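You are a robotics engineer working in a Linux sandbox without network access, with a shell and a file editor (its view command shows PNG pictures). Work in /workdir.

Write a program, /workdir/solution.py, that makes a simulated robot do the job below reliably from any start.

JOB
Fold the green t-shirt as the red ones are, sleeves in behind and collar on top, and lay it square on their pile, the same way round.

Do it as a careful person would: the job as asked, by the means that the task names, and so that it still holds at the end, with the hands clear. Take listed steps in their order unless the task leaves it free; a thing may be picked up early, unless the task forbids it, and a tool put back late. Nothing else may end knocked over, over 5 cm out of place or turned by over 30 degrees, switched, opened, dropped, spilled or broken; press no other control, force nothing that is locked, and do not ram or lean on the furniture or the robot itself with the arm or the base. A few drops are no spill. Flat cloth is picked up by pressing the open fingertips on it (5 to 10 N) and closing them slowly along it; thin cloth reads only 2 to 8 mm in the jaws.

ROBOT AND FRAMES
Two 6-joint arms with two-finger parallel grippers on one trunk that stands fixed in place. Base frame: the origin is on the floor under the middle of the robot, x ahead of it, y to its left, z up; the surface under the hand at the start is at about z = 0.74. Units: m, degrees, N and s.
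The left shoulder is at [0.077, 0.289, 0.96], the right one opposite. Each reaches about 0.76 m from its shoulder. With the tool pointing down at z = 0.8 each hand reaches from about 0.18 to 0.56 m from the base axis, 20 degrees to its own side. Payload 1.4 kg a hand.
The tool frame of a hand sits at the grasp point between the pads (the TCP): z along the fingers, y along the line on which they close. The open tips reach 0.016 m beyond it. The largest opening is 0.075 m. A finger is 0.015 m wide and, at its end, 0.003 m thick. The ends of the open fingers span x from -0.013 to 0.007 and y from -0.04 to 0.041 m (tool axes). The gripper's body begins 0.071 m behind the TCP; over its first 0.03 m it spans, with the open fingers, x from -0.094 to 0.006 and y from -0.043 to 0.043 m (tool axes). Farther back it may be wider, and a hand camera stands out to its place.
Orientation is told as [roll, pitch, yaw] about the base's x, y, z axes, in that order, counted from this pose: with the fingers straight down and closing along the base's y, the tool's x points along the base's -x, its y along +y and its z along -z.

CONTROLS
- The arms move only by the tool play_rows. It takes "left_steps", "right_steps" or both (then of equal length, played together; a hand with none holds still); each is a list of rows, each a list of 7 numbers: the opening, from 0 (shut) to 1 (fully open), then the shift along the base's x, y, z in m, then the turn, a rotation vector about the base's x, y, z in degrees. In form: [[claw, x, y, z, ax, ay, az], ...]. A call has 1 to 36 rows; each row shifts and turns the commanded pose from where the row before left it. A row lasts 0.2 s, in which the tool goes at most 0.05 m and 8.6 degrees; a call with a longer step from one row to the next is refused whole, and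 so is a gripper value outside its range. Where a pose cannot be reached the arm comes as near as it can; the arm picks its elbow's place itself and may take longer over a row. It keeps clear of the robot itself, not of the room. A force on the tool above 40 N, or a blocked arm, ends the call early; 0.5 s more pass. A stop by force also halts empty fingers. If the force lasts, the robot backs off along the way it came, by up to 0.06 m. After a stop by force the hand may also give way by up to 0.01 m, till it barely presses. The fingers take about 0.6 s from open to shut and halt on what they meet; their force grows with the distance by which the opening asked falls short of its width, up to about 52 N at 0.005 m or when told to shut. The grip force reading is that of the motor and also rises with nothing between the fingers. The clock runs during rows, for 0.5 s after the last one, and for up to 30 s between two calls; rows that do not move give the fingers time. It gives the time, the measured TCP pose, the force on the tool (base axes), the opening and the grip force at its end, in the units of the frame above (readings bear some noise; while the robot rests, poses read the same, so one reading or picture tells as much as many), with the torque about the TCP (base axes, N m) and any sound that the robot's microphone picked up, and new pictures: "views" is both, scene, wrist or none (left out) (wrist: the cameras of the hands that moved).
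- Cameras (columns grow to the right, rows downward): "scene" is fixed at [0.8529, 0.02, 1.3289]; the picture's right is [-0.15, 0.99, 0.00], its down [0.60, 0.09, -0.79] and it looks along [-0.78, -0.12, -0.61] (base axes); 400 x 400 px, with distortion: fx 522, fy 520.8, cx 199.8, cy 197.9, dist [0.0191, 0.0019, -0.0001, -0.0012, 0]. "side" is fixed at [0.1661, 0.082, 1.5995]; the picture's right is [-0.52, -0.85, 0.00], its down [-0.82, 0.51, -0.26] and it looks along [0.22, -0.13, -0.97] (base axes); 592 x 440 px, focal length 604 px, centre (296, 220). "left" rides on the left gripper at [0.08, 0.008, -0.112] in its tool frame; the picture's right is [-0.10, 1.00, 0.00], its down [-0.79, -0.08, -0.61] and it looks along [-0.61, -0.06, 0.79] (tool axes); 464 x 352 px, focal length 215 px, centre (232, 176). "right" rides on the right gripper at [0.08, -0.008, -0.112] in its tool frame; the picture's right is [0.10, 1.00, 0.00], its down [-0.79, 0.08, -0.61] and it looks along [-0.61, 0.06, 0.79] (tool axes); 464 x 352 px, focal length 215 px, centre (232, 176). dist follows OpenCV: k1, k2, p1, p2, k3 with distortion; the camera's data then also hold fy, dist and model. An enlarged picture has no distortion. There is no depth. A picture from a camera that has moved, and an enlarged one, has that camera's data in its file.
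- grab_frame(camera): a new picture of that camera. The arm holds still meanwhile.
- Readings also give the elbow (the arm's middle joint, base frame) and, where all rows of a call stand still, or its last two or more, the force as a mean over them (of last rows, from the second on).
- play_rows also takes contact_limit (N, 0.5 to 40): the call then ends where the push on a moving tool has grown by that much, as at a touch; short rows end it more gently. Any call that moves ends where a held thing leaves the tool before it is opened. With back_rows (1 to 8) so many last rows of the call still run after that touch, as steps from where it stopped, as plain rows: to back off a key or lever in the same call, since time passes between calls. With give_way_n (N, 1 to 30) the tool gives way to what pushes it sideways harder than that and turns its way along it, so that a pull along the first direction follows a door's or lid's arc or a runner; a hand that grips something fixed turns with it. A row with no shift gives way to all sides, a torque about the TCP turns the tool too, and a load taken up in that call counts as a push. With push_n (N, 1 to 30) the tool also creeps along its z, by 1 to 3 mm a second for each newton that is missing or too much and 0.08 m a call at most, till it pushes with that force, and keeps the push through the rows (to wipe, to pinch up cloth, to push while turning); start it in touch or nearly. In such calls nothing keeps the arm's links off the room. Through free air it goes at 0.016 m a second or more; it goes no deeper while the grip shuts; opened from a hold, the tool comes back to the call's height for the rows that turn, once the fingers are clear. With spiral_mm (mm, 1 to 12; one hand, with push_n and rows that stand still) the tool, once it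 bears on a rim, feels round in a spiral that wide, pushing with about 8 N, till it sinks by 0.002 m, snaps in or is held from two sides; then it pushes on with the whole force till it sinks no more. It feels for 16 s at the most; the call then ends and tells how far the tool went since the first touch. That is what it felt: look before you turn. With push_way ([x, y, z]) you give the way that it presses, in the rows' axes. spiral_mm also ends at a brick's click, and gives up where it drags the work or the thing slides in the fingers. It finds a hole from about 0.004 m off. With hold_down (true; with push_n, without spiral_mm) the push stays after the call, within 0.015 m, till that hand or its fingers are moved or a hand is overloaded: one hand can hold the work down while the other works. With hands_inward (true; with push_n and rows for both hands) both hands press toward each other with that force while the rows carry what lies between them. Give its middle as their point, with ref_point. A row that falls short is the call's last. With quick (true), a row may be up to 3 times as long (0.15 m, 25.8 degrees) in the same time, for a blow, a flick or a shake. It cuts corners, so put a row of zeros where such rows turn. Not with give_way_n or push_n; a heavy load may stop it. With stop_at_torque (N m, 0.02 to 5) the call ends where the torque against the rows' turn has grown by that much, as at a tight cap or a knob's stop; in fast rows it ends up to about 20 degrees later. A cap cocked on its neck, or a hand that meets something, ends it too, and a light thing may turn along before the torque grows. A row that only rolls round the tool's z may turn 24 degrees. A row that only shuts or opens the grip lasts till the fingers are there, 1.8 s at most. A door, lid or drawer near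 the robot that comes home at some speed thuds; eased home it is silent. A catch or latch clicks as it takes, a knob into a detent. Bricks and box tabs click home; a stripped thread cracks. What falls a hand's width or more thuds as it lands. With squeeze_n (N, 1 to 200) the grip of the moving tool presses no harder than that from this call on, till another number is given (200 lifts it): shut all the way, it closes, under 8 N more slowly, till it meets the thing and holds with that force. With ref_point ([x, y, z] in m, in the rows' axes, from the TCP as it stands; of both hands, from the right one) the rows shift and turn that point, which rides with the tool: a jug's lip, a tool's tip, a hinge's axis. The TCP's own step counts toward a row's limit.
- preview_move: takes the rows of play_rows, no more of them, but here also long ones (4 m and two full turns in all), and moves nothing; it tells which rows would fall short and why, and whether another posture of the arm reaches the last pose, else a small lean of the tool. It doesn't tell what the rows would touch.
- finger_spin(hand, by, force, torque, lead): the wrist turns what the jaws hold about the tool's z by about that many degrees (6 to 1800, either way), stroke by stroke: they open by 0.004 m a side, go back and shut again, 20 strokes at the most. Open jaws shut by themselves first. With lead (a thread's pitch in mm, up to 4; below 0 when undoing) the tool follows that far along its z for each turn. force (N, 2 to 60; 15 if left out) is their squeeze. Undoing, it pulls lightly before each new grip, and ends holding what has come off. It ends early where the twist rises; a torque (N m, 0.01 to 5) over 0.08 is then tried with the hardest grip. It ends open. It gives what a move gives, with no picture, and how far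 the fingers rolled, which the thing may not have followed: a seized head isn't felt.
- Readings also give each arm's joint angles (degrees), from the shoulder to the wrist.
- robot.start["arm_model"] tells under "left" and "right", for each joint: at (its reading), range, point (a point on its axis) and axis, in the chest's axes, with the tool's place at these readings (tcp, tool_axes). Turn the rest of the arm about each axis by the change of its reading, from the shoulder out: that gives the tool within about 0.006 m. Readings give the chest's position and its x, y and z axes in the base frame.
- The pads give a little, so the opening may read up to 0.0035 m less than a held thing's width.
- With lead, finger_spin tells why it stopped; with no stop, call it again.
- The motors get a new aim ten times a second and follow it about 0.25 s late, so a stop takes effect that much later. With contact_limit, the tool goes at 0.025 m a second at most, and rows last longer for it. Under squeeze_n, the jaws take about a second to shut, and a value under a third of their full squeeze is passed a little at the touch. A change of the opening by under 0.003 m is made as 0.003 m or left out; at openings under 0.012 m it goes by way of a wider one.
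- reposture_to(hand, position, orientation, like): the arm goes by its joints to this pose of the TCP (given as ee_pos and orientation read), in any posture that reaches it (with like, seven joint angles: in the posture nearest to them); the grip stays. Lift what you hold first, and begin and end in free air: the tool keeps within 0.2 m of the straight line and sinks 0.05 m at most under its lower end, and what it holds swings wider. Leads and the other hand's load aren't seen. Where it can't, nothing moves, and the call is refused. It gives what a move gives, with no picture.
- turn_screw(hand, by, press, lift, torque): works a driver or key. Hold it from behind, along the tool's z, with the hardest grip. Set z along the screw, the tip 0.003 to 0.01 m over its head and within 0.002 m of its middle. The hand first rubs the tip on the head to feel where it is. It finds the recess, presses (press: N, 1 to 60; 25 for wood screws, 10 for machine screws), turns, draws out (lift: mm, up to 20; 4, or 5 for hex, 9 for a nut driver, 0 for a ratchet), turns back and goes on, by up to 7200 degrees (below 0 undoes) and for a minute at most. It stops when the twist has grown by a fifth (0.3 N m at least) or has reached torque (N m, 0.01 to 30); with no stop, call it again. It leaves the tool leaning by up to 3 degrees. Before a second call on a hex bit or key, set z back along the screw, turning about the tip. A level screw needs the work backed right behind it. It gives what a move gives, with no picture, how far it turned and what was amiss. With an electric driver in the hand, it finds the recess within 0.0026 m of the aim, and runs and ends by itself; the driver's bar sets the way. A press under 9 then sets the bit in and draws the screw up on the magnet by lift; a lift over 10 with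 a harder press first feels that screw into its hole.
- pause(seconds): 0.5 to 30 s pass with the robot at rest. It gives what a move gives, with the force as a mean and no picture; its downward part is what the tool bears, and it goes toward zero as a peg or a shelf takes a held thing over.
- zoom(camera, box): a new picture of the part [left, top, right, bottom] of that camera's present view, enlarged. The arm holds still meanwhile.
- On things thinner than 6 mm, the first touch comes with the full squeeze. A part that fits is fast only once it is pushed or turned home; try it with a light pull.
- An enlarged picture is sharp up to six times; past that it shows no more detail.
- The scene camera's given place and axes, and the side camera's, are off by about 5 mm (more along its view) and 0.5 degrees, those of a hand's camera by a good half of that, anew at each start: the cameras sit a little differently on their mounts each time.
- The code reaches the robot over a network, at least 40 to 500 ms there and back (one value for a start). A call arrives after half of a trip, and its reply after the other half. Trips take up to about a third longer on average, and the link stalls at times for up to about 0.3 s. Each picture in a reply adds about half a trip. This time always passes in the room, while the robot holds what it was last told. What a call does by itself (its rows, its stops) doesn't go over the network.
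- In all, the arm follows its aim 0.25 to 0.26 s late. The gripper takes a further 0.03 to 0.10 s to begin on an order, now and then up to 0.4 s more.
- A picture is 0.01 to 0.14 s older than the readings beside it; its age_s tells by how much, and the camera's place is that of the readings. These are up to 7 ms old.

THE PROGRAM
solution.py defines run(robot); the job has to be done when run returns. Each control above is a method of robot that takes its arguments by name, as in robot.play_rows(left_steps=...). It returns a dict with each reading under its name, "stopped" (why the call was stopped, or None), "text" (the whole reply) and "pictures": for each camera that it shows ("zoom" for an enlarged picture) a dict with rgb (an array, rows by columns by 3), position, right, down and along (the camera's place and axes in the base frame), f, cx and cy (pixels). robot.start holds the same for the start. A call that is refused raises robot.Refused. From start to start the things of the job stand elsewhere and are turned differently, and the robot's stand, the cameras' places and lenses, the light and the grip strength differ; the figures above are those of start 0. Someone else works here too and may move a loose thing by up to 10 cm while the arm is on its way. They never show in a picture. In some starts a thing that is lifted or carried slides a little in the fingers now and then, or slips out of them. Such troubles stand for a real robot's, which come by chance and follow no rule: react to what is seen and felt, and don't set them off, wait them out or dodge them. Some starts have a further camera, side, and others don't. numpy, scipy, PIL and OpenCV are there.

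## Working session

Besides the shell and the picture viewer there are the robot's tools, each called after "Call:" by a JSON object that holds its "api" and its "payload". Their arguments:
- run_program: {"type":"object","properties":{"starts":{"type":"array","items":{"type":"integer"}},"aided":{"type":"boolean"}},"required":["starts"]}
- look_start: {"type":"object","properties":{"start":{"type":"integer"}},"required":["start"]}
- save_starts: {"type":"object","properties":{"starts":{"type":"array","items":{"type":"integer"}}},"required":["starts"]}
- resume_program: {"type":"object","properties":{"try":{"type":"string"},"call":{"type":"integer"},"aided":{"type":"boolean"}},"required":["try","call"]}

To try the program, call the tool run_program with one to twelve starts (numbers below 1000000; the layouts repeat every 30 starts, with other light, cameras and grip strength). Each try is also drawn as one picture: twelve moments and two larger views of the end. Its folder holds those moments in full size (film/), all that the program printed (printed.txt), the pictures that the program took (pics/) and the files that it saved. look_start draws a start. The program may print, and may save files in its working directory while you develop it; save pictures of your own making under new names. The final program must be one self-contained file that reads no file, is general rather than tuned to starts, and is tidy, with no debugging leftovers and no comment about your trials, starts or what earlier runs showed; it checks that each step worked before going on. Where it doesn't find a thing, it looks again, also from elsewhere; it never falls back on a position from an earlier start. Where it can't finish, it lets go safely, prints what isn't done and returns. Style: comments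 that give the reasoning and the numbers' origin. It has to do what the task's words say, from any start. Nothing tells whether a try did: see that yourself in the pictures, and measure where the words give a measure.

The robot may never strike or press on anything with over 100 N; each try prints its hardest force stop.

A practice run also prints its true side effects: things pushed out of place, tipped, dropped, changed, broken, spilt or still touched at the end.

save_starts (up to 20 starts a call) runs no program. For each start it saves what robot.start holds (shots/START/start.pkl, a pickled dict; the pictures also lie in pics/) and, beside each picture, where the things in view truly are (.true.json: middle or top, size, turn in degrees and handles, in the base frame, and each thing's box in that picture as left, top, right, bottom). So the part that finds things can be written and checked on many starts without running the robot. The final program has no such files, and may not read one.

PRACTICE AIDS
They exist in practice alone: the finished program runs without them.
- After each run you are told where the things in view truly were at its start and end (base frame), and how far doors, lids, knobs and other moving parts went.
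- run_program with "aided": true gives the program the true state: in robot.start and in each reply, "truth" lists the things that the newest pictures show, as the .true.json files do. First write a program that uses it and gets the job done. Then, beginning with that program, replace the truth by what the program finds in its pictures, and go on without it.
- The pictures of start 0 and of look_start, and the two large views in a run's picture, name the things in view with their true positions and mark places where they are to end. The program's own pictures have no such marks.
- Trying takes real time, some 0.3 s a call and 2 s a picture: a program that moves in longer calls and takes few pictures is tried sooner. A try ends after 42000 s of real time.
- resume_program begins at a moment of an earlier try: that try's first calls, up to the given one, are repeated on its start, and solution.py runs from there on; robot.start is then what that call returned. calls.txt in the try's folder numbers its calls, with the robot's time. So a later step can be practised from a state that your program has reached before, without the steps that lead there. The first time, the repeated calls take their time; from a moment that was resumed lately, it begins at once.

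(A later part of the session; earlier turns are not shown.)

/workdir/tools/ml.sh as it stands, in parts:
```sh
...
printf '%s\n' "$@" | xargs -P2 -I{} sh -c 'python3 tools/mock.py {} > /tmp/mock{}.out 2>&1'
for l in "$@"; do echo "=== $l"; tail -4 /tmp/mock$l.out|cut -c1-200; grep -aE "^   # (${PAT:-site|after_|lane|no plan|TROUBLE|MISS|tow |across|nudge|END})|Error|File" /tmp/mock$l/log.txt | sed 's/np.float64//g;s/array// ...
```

View /workdir/v/a.png

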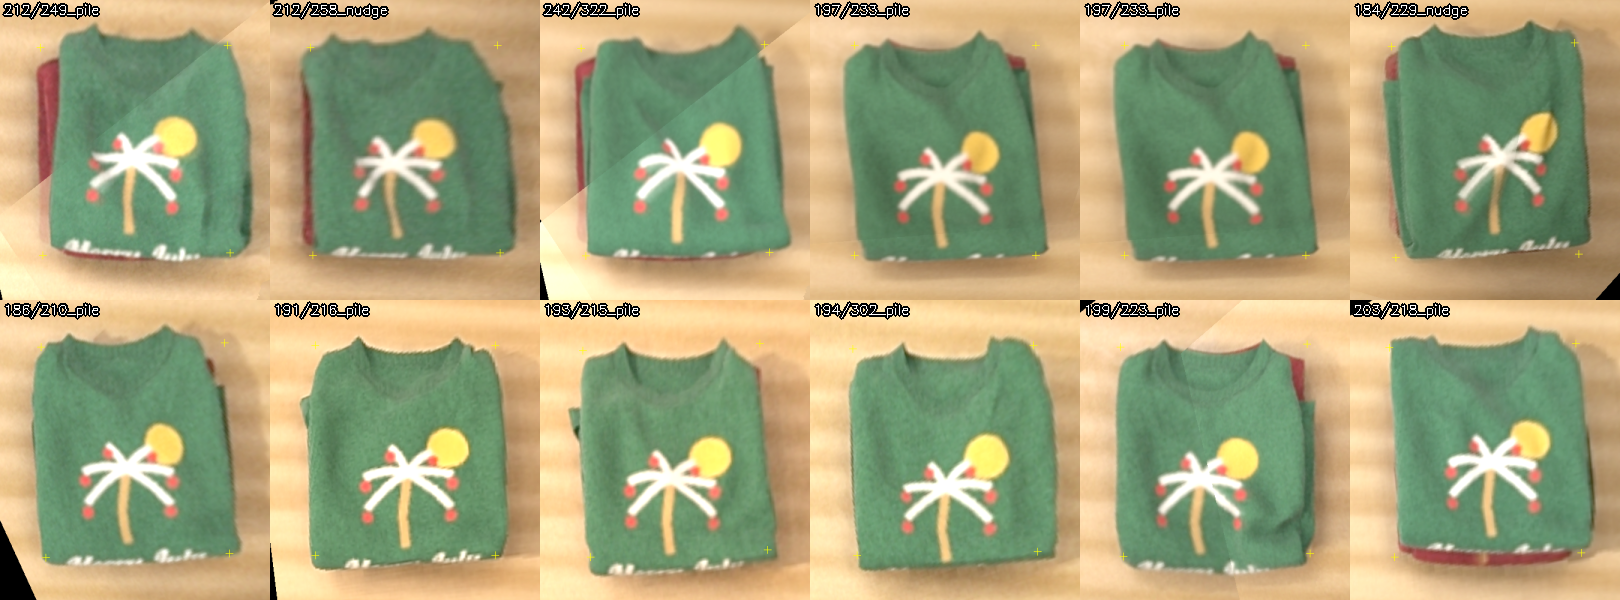

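```bash
cd /workdir; for s in 207 197 242 194; do echo "== $s"; grep -a -B6 "# MISS" runs/030_start$s/log.txt | grep -aE "# (pinched|MISS|hover)" | sed 's/np.float64//g;s/array//g' | cut -c1-250; done; echo; awk '/after_side/{n++} n>=2' runs/030_start207/log.txt | sed 's/np.float64//g;s/array//g' | grep -av "grab_frame" | cut -c1-330 | head -32; grep -a -B4 -A3 '!!' runs/030_start226/log.txt | sed 's/np.float64//g;s/array//g'| cut -c1-330
```

```text
== 207
   # hover {'left': (([-0.004, -0.016]), (0.042865228125774424)), 'right': (([ 0.002, -0.014]), (0.02853526556736541))} {'left': ([ 0.   , -0.001,  0.002]), 'right': ([-0.002,  0.002, -0.002])}
   # pinched {'left': (([ 0.3  , -0.291,  0.749]), ([ 0.296, -0.29 ]), -100, 43.0, 0.0028), 'right': (([ 0.443, -0.273,  0.742]), ([ 0.452, -0.272]), 95, 30.0, 0.0)}
   # MISS the fingers missed the cloth
   # hover {'left': (([-0.002, -0.016]), (0.03682161319822286)), 'right': (([ 0.002, -0.016]), (0.03285703223325387))} {'left': ([ 0.001,  0.   , -0.002]), 'right': ([-0.002,  0.003, -0.002])}
   # pinched {'left': (([ 0.305, -0.292,  0.749]), ([ 0.301, -0.292]), -85, 41.0, 0.0031), 'right': (([ 0.442, -0.277,  0.743]), ([ 0.447, -0.276]), 95, 36.0, 0.0)}
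   # MISS the fingers missed the cloth
   # hover {'left': (([ 0.026, -0.008]), (0.041588919044267536))} {'left': ([ 0.002, -0.001,  0.   ])}
   # MISS the cloth isn't where it was seen
== 197
   # hover {'left': (([-0.004, -0.008]), (0.02937429059638419)), 'right': (([-0.   , -0.006]), (0.02836653092262864))} {'left': ([ 0.005,  0.004, -0.001]), 'right': ([-0.002,  0.006, -0.002])}
   # pinched {'left': (([ 0.292, -0.213,  0.75 ]), ([ 0.287, -0.209]), -86, 30.0, 0.0024), 'right': (([ 0.434, -0.197,  0.745]), ([ 0.441, -0.194]), 94, 30.0, 0.0008)}
   # MISS the fingers missed the cloth
== 242
   # hover {'left': (([-0.002, -0.004]), (0.030195144206514257)), 'right': (([ 0.006, -0.006]), (0.03300962625309123))} {'left': ([-0.001,  0.   , -0.003]), 'right': ([-0.001,  0.001, -0.001])}
   # pinched {'left': (([ 0.347, -0.093,  0.744]), ([ 0.347, -0.098]), 29, 0.0, 0.0043), 'right': (([ 0.621, -0.193,  0.743]), ([ 0.622, -0.191]), 7, 24.0, 0.0)}
   # MISS the fingers missed the cloth
   # hover {'left': (([-0.008,  0.004]), (0.028663964457156355)), 'right': (([-0.   , -0.002]), (0.020552173890479808))} {'left': ([ 0.004, -0.005,  0.003]), 'right': ([ 0.001,  0.   , -0.001])}
   # pinched {'left': (([0.575, 0.054, 0.744]), ([0.576, 0.054]), -7, 28.0, 0.0025), 'right': (([ 0.531, -0.278,  0.739]), ([ 0.532, -0.278]), -96, 0.0, 0.0037)}
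   # MISS the fingers missed the cloth
   # hover {'left': (([-0.03,  0.01]), (0.03468679565601129)), 'right': (([-0.004,  0.002]), (0.023604798464209154))} {'left': ([-0.002, -0.001, -0.004]), 'right': ([0.   , 0.001, 0.   ])}
   # MISS the cloth isn't where it was seen
== 194
   # hover {'right': (([0.018, 0.018]), (0.061757166374108))} {'right': ([ 0.005, -0.003, -0.002])}
   # MISS the cloth isn't where it was seen

   # after_side 2 0.1353
   # lie 1.16 -85 0.135
   # side -1.01 [0.575 0.146] [ 0.616 -0.202] 0.335
   # lane [ 0.276 -0.07 ] -2.0 {'left': 0.48, 'right': 0.48}
412 [461.3|4924] play_rows l9:[0.568 0.131 0.839] F[10.8, -2.9, 0.5] w0.0409 r9:[ 0.619 -0.218  0.849] F[-13.9, -1.6, -1.8] w0.0412
   # moving right 3.5919712
   # moving right 2.7577386
   # moving right 2.9635217
   # moving right 2.9513698
   # moving right 2.8493204
   # moving right 2.3547156
   # moving right 1.1112925
   # hover {'left': (([ 0.004, -0.002]), (0.033527118743699624)), 'right': (([0.012, 0.002]), (0.033746361841320294))} {'left': ([-0.003, -0.003,  0.001]), 'right': ([-0.008,  0.002,  0.001])}
424 [467.2|4971] play_rows l15:[0.564 0.126 0.758] F[-10.6, 3.1, 8.7] w0.0037 r15:[ 0.622 -0.213  0.766] F[3.2, 1.5, 8.0] w0.0037
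   T {'own_corners': [[0.298, 0.119, 0.747], [0.564, 0.137, 0.746], [0.706, -0.185, 0.749], [0.231, -0.221, 0.737]], 'neck': [0.486, -0.275, 0.742], 'top_z': 0.763}
   # pinched {'left': (([0.561, 0.127, 0.741]), ([0.568, 0.126]), -83, 18.0, 0.0037), 'right': (([ 0.627, -0.198,  0.738]), ([ 0.628, -0.2  ]), 31, 20.0, 0.0037)}
425 [470.0|5002] play_rows l10:[0.737 0.083 1.173] F[-13.0, 5.5, -5.2] w0.0034 r10:[ 0.711 -0.278  1.245] F[-1.6, 1.8, -2.4] w0.0034
   T {'own_corners': [[0.775, 0.077, 0.89], [0.752, 0.088, 1.165], [0.768, -0.28, 1.184], [0.75, -0.256, 0.81]], 'neck': [0.75, -0.32, 1.066], 'top_z': 1.241}
   # stretch 0.35 0.345 [0.0034, 0.0034]
426 [471.0|5011] play_rows l1:[0.739 0.092 1.165] F[-4.3, 1.2, -1.6] w0.0034 r1:[ 0.712 -0.289  1.249] F[-14.0, 0.2, -7.8] w0.0034
   T {'own_corners': [[0.784, 0.063, 0.886], [0.754, 0.097, 1.156], [0.764, -0.272, 1.184], [0.735, -0.264, 0.814]], 'neck': [0.744, -0.329, 1.07], 'top_z': 1.244}
   # stretch 0.38 0.367 [0.0034, 0.0034]
427 [471.9|5018] play_rows l1:[0.737 0.098 1.169] F[0.5, -2.2, -2.0] w0.0034 r1:[ 0.714 -0.293  1.242] F[-1.2, 2.9, -1.7] w0.0034
   T {'own_corners': [[0.774, 0.073, 0.888], [0.752, 0.102, 1.16], [0.765, -0.27, 1.175], [0.729, -0.25, 0.808]], 'neck': [0.743, -0.326, 1.059], 'top_z': 1.234}
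   # stretch 0.41 0.376 [0.0034, 0.0034]
428 [476.1|5058] play_rows l18:[0.321 0.097 0.766] F[3.5, -1.9, 1.5] w0.0034 r18:[ 0.245 -0.255  0.76 ] F[-1.3, -0.2, 2.3] w0.0034
   T {'own_corners': [[0.575, 0.062, 0.742], [0.323, 0.112, 0.754], [0.328, -0.257, 0.749], [0.61, -0.272, 0.741]], 'neck': [0.351, -0.322, 0.742], 'top_z': 0.768}
429 [478.1|5072] play_rows l7:[0.301 0.107 0.831] F[-0.1, 2.3, -2.3] w0.0415 r7:[ 0.222 -0.26   0.813] F[1.5, -0.1, -2.3] w0.0412 |!! right hand out of reach, approached as far as the arm can: row 6 (row 6: the arm would meet the robot's body; short by 0.018 m and 0.0 degrees)
   T {'own_corners': [[0.571, 0.06, 0.742], [0.295, 0.103, 0.747], [0.325, -0.254, 0.75], [0.61, -0.272, 0.741]], 'neck': [0.351, -0.322, 0.742], 'top_z': 0.762}
   # TROUBLE an arm was held up on its way
430 [479.3|5076] play_rows l3:[0.302 0.107 0.835] F[-0.6, 0.2, -1.7] w0.0453 r3:[ 0.224 -0.259  0.816] F[-0.6, -0.2, 0.9] w0.0453
431 [480.2|5077] play_rows l5:[0.301 0.107 0.852] F[0.2, 2.0, -3.9] w0.0453 r5:[ 0.224 -0.259  0.816] F[0.5, 0.2, 1.5] w0.0453 |!! right hand out of reach, approached as far as the arm can: row 1 (row 1: the arm would meet the robot's body; short by 0.02 m and 0.0 degrees)
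   T {'own_corners': [[0.655, 0.365, 0.742], [0.416, 0.472, 0.742], [0.303, 0.153, 0.746], [0.587, 0.062, 0.741]], 'neck': [0.331, 0.061, 0.742], 'top_z': 0.766}
356 [393.6|4478] play_rows l7:[0.393 0.469 0.869] F[-2.9, -2.4, -4.1] w0.0417 r7:[0.239 0.183 0.775] F[1.0, -0.8, -1.0] w0.0417
   T {'own_corners': [[0.655, 0.365, 0.742], [0.42, 0.472, 0.744], [0.307, 0.154, 0.745], [0.587, 0.062, 0.741]], 'neck': [0.332, 0.061, 0.742], 'top_z': 0.768}
357 [394.8|4489] play_rows l3:[0.395 0.47  0.875] F[-1.0, -1.1, -1.2] w0.0445 r3:[0.239 0.182 0.779] F[0.4, 3.2, -1.0] w0.0445
358 [396.0|4494] play_rows l7:[0.394 0.47  0.89 ] F[-1.5, -2.5, -1.8] w0.0445 r7:[0.239 0.182 0.837] F[-0.2, -3.8, 0.7] w0.0445 |!! right hand out of reach, approached as far as the arm can: row 3 (row 3: the arm can't take that pose from this posture; short by 0.008 m and 0.0 degrees)
359 [397.2|4498] reposture_to
   # reset left [-0.2  0.  -0.1 -0.4  0.   0.1]
360 [398.9|4501] reposture_to
```

```bash
cd /workdir; cat src/c_rig.py
```

```text
# ---------------------------------------------------------------- moving

# The platform that bears the arms: its front, top and half width, and how far each ball
# of `body` must keep from it. These are the bounds at which preview_move objects.
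PLATFORM = np.array([0.175, 0.93, 0.45])
PLATFORM_MARGINS = np.array([0.025, 0, 0, 0.072, 0, 0, 0, 0, 0.016, 0.072, 0.05, 0.05, 0.05, 0])
WRIST_TURN = 105    # the last joint's range, less what its offset may take
CLEAR = 0.02        # the gap between the arms below which the robot may refuse to go on
PARKED = np.array([-5, -5, 95, 80, 90, 0], float)      # high, drawn in, before its own shoulder


def stance(yaw, lean):
    """Tool axes for fingers closing across `yaw`, their tips swung toward `lean` by its length in degrees."""
    return Rotation.from_rotvec([lean[1], -lean[0], 0], degrees=True).as_matrix() @ rz(yaw) @ DOWN


class Rig:
    """The robot with its calibration. Postures (q) are joint readings;
    poses are the true place of the fingertips and the tool's true axes."""

    def __init__(self, robot):
        self.robot, self.reply = robot, robot.start
        self.calibration = Calibration()
        self.shift = {hand: np.zeros(3) for hand in HANDS}
        self.aim = {hand: self.posture(hand) for hand in HANDS}     # what the motors were last told
        self.doubt = 0                                              # how far off that may be
        self.grip = {hand: float(self.width(hand) > 0.02) for hand in HANDS}
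        self.walls = []     # pairs of a point on the wall and its normal into the room
        self.block = None   # the pile's Box and the height of its top

    def posture(self, hand):
        return np.delete(self.reply[hand + "_joint angles"], 2)

    def width(self, hand):
        return self.reply[hand + "_gripper_width"]

    def holds(self, hand):
        """Shut fingers read 0 with nothing between them, and 1 mm or more with a single hem."""
        return self.grip[hand] == 0 and self.width(hand) > 0.0006

    def pose(self, hand, q=None):
        q = self.posture(hand) if q is None else q
        p, R = forward(hand, q + self.calibration.offset(hand, q))
        return p + R @ TIP + self.shift[hand], R

    def tip(self, hand, q=None):
        return self.pose(hand, q)[0]

    def allowed(self, hand, q):
        """Inside the joints' ranges, short of the straight elbow (where small steps
        swing the joints), off the robot's own platform, the table and the pile, and 3 cm off the walls."""
        if (q < LOW + 2.5).any() or (q > HIGH - 2.5).any() or q[2] < 33:
            return False
        centres, radii = body(hand, q)
        beyond = (np.c_[centres[:, 0], centres[:, 2], np.abs(centres[:, 1])] - PLATFORM)[:len(PLATFORM_MARGINS)]
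        beyond[8, 1] += 0.06    # the camera is let closer to the platform's top
        if (norm(beyond.clip(0)) + beyond.max(1).clip(None, 0) < PLATFORM_MARGINS).any():
            return False
        if (centres[3:, 2] - radii[3:]).min() < min(TABLE, centres[0, 2]):
            return False
        if self.block and ((self.block[0].depth(centres) > -radii) & (centres[:, 2] - radii < self.block[1]))[3:].any():
            return False
        return self.off_walls(centres, radii) > 0.03

    def off_walls(self, centres, radii):
        return min((((centres[:, :2] - point) @ normal - radii).min() for point, normal in self.walls), default=1)

    def solve(self, hand, p, R, bend=0):
        """The posture for a true pose, with the elbow at `bend` or more; or None."""
        q = inverse(hand, p - R @ TIP - self.shift[hand], R)
        if q is None:
            return None
        q = q - self.calibration.offset(hand, q)
        return q if q[2] >= bend and self.allowed(hand, q) else None

    def least_tilt(self, hand, p, axes, least, most, bend=0):
        """The least tilt for which `axes(tilt)` can be had at p, with its posture."""
        step = 8
        for tilt in np.r_[np.arange(least, most, step), most]:
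            q = self.solve(hand, p, axes(tilt), bend)
            if q is not None:
                while tilt > least and step > 1:
                    step /= 2
                    less = self.solve(hand, p, axes(tilt - step), bend)
                    tilt, q = (tilt, q) if less is None else (tilt - step, less)
                return tilt, q
        return None, None

    def reach(self, hand, p, yaw, lean=(0, 0)):
        """A posture for carrying, or None. `yaw` and `lean` are kept as far as the arm allows:
        far off the tips have to swing outward, and close to the robot inward. High up, where the
        hands move fast, the elbow stays bent if it can: a straight one makes friction read as force."""
        bends = (46, 0) if p[2] > TABLE + 0.2 else (0,)
        q = self.solve(hand, p, stance(yaw, lean), bends[0])
        if q is not None:
            return q
        out = heading(p - SHOULDER[hand])
        twist = np.clip(yaw - out, -WRIST_TURN, WRIST_TURN)
        for less, share, bend, most in itertools.product((0, 25), (1, 0.6, 0) if any(lean) else (0,), bends, (110, -30)):
            yaw, swing = out + twist - less * np.sign(twist), way(out) * np.sign(most)
            q = self.least_tilt(hand, p, lambda tilt: stance(yaw, np.multiply(lean, share) + tilt * swing), 0, abs(most), bend)[1]
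            if q is not None:
                return q
        return None

    def calibrate(self, views):
        count = self.calibration.fit(views)
        self.shift = {hand: self.calibration.shift(hand) for hand in HANDS}
        return count

    def view(self, camera):
        """A hand may go on moving for a second after its motors read at rest, and a picture
        is older than the place given with it. So it counts once the next shows the same."""
        picture = self.robot.grab_frame(camera=camera)["pictures"][camera]
        for _ in range(10 * (camera in HANDS)):
            before, picture = picture, self.robot.grab_frame(camera=camera)["pictures"][camera]
            if stir(before["rgb"], picture["rgb"]) < 0.5:
                break
            trace("moving", camera, stir(before["rgb"], picture["rgb"]))
        view = self.calibration.place(View(camera, picture, self.posture(camera) if camera in HANDS else None))
        for hand in set(HANDS) - {camera}:
            view.hide(*body(hand, self.posture(hand)))
        return view

    def rows(self, hand, postures, grips):
        poses = [forward(hand, q) for q in (self.aim[hand], *postures)]
        return [[float(grip), *(p1 - p0).tolist(), *Rotation.from_matrix(R1 @ R0.T).as_rotvec(degrees=True).tolist()]
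                for (p0, R0), (p1, R1), grip in zip(poses, poses[1:], grips)]

    def play(self, postures, grips=None):
        """Plays one row for each posture (hand -> list). Rows are steps, so one that falls short
        leaves the aim that much in doubt; past 12 mm in all, going on could end in a blow.
        A hand that has lost its cloth goes on; one that has met something does not."""
        count, first = len(next(iter(postures.values()))), 0
        grips = {hand: np.broadcast_to((grips or {}).get(hand, self.grip[hand]), count) for hand in postures}
        while first < count:
            last = min(first + 36, count)
            steps = {hand + "_steps": self.rows(hand, postures[hand][first:last], grips[hand][first:last]) for hand in postures}
            rows = np.vstack(list(steps.values()))
            length = max(norm(rows[:, 1:4]).max() / 0.0495, norm(rows[:, 4:]).max() / 8.5)
            if length > 3:
                raise Trouble("a step is too long")
            self.reply = self.robot.play_rows(quick=bool(length > 1), **steps)
            text, stopped = self.reply["text"], self.reply["stopped"]
            cut = re.search(r"(?:out of reach|stopped).*?row (\d+)", text)
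            first = first + max(1, int(cut[1])) if cut else last
            self.doubt += sum(float(short) + 0.002 for short in re.findall(r"short by ([\d.]+) m", text))
            for hand in postures:
                self.aim[hand] = self.posture(hand) if stopped else postures[hand][first - 1]
                self.grip[hand] = float(grips[hand][first - 1])
            if re.search("force|blocked", str(stopped)) or self.doubt > 0.012:
                raise Trouble("an arm was held up on its way")

    def reset(self, postures):
        """Sends the arms to postures outright and not in steps, so that their aim is known again."""
        for hand, q in postures.items():
            p, R = forward(hand, q)
            self.reply = self.robot.reposture_to(hand=hand, position=p.tolist(), like=np.insert(q, 2, 0).tolist(),
                                                 orientation=Rotation.from_matrix(R @ DOWN).as_euler("xyz", degrees=True).tolist())
            self.aim[hand] = self.posture(hand) if self.reply["stopped"] else q
            trace("reset", hand, self.posture(hand) - q)
        self.doubt = 0

    def shove(self, rises, grip=None):
        """Moves hands (hand -> m) straight up or down, from wherever they are."""
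        count = max(3, math.ceil(max(map(abs, rises.values())) / 0.02))
        self.grip.update({} if grip is None else dict.fromkeys(rises, grip))
        self.reply = self.robot.play_rows(**{hand + "_steps": [[self.grip[hand], 0, 0, float(rise) / count, 0, 0, 0]] * count
                                             for hand, rise in rises.items()})

    def lag(self, hand):
        """How far the fingertips are from where they were told to be."""
        return self.tip(hand, self.aim[hand]) - self.tip(hand)

    def arrives(self, hand):
        """In free air a hand ends within 6 mm of its aim, though at full stretch it may take a second more."""
        if norm(self.lag(hand)) > 0.011:
            self.reply = self.robot.pause(seconds=1)
        return norm(self.lag(hand)) < 0.016

    def spaced(self, routes, speed):
        """Routes (hand -> equally many postures) cut into rows at about `speed` m/s.
        The joints go straight from posture to posture, so they stay in their ranges."""
        if any(q is None for route in routes.values() for q in route):
            raise Trouble("a place on the way is out of reach")
        routes = {hand: np.array([self.aim[hand], *route]) for hand, route in routes.items()}
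        knots = np.arange(len(next(iter(routes.values()))))
        fine = np.linspace(0, knots[-1], 4 * knots[-1] + 1)
        rows = np.full(len(fine) - 1, 1e-4)
        for hand, route in routes.items():
            poses = [forward(hand, q) for q in np.array([np.interp(fine, knots, joint) for joint in route.T]).T]
            tips = np.array([p + R @ TIP for p, R in poses]) + self.shift[hand]
            shift, sinks = norm(np.diff(tips, axis=0)), -np.diff(tips[:, 2])
            # The last centimetres above the table go slowly, since a touch at over 3 cm/s is a knock.
            rows = np.maximum(rows, sinks / (0.2 * (0.03 + 3 * (tips[1:, 2] - TABLE - 0.005).clip(0))))
            turns = Rotation.from_matrix([R for _, R in poses])
            turn = np.degrees((turns[1:] * turns[:-1].inv()).magnitude())
            rows = np.maximum(rows, np.maximum(shift / (0.2 * speed), turn / min(20, max(8, 45 * speed))))
        clock = np.r_[0, np.cumsum(rows)]
        stops = np.interp(np.linspace(0, clock[-1], math.ceil(clock[-1]) + 1)[1:], clock, fine)
        return {hand: list(np.array([np.interp(stops, knots, joint) for joint in route.T]).T)
                for hand, route in routes.items()}

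    def move(self, routes, speed=0.24, grips=None, rest=0):
        self.play({hand: path + path[-1:] * rest for hand, path in self.spaced(routes, speed).items()}, grips)

    def keep_clear(self, routes, start=None):
        """Whether the arms keep clear of each other and of the walls along the routes."""
        def room(both):
            return min(gap(dict(zip(HANDS, both))), *(self.off_walls(*body(*arm)) for arm in zip(HANDS, both)))
        count = len(next(iter(routes.values())))
        start = dict(self.aim, **(start or {}))
        knots = np.stack([[start[hand], *routes.get(hand, [start[hand]] * count)] for hand in HANDS], 1)
        least = min(CLEAR, room(knots[0]) - 1e-6)
        return all(room(both) >= least for a, b in zip(knots, knots[1:])
                   for both in np.linspace(a, b, math.ceil(np.abs(b - a).max() / 12) + 1)[1:])

    def travel(self, goals, grips=None, rest=0):
        """Takes empty hands to postures: straight, one after the other, or by way of parking."""
        if self.doubt and not any(self.holds(hand) for hand in HANDS):
            self.reset(dict(self.aim))
        goals = dict(self.aim, **goals)
        ways = {}
        for hand, goal in goals.items():
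            here, halfway = self.aim[hand], [(self.aim[hand] + goal) / 2]
            ways[hand] = [halfway + [goal], [goal, goal], [here, goal]] + [[PARKED, goal]] * (not self.holds(hand))
        for picks in sorted(itertools.product(*(range(len(ways[hand])) for hand in HANDS)), key=sum):
            routes = {hand: ways[hand][pick] for hand, pick in zip(HANDS, picks)}
            routes = {hand: route for hand, route in routes.items() if np.abs(np.array(route) - self.aim[hand]).max() > 0}
            if not routes:
                return
            if self.keep_clear(routes):
                return self.move(routes, 0.45, grips, rest)
        raise Trouble("the arms are in each other's way")
```

```bash
cd /workdir; ls; wc -l src/*.py; cat tools/mk.sh; cat exp/e17.py | head -100
```

```text
data
exp
old
pics
runs
shots
solution.py
src
start0
tools
v
   165 src/a_arm.py
   246 src/b_cal.py
   236 src/c_rig.py
   176 src/d_see.py
    97 src/d_shirt.py
   309 src/e_work.py
   753 src/f_job.py
  1982 total
#!/bin/bash
# usage: mk.sh exp/file.py   (dev build: src/*.py + harness + experiment)
cd /workdir; (echo "import os;os.environ['OPENBLAS_NUM_THREADS']='1'"; cat src/*.py tools/dev.py "$@") > solution.py; python3 -c "import ast;ast.parse(open('solution.py').read())"; date
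def overdue(job):
    last=job.history[-1] if job.history else ''
    return time.time()-_T0>(6600 if last in ('over','strip','half') else 4800) and last not in ('pile','nudge') or time.time()-_T0>7200
run=guarded(run)
```

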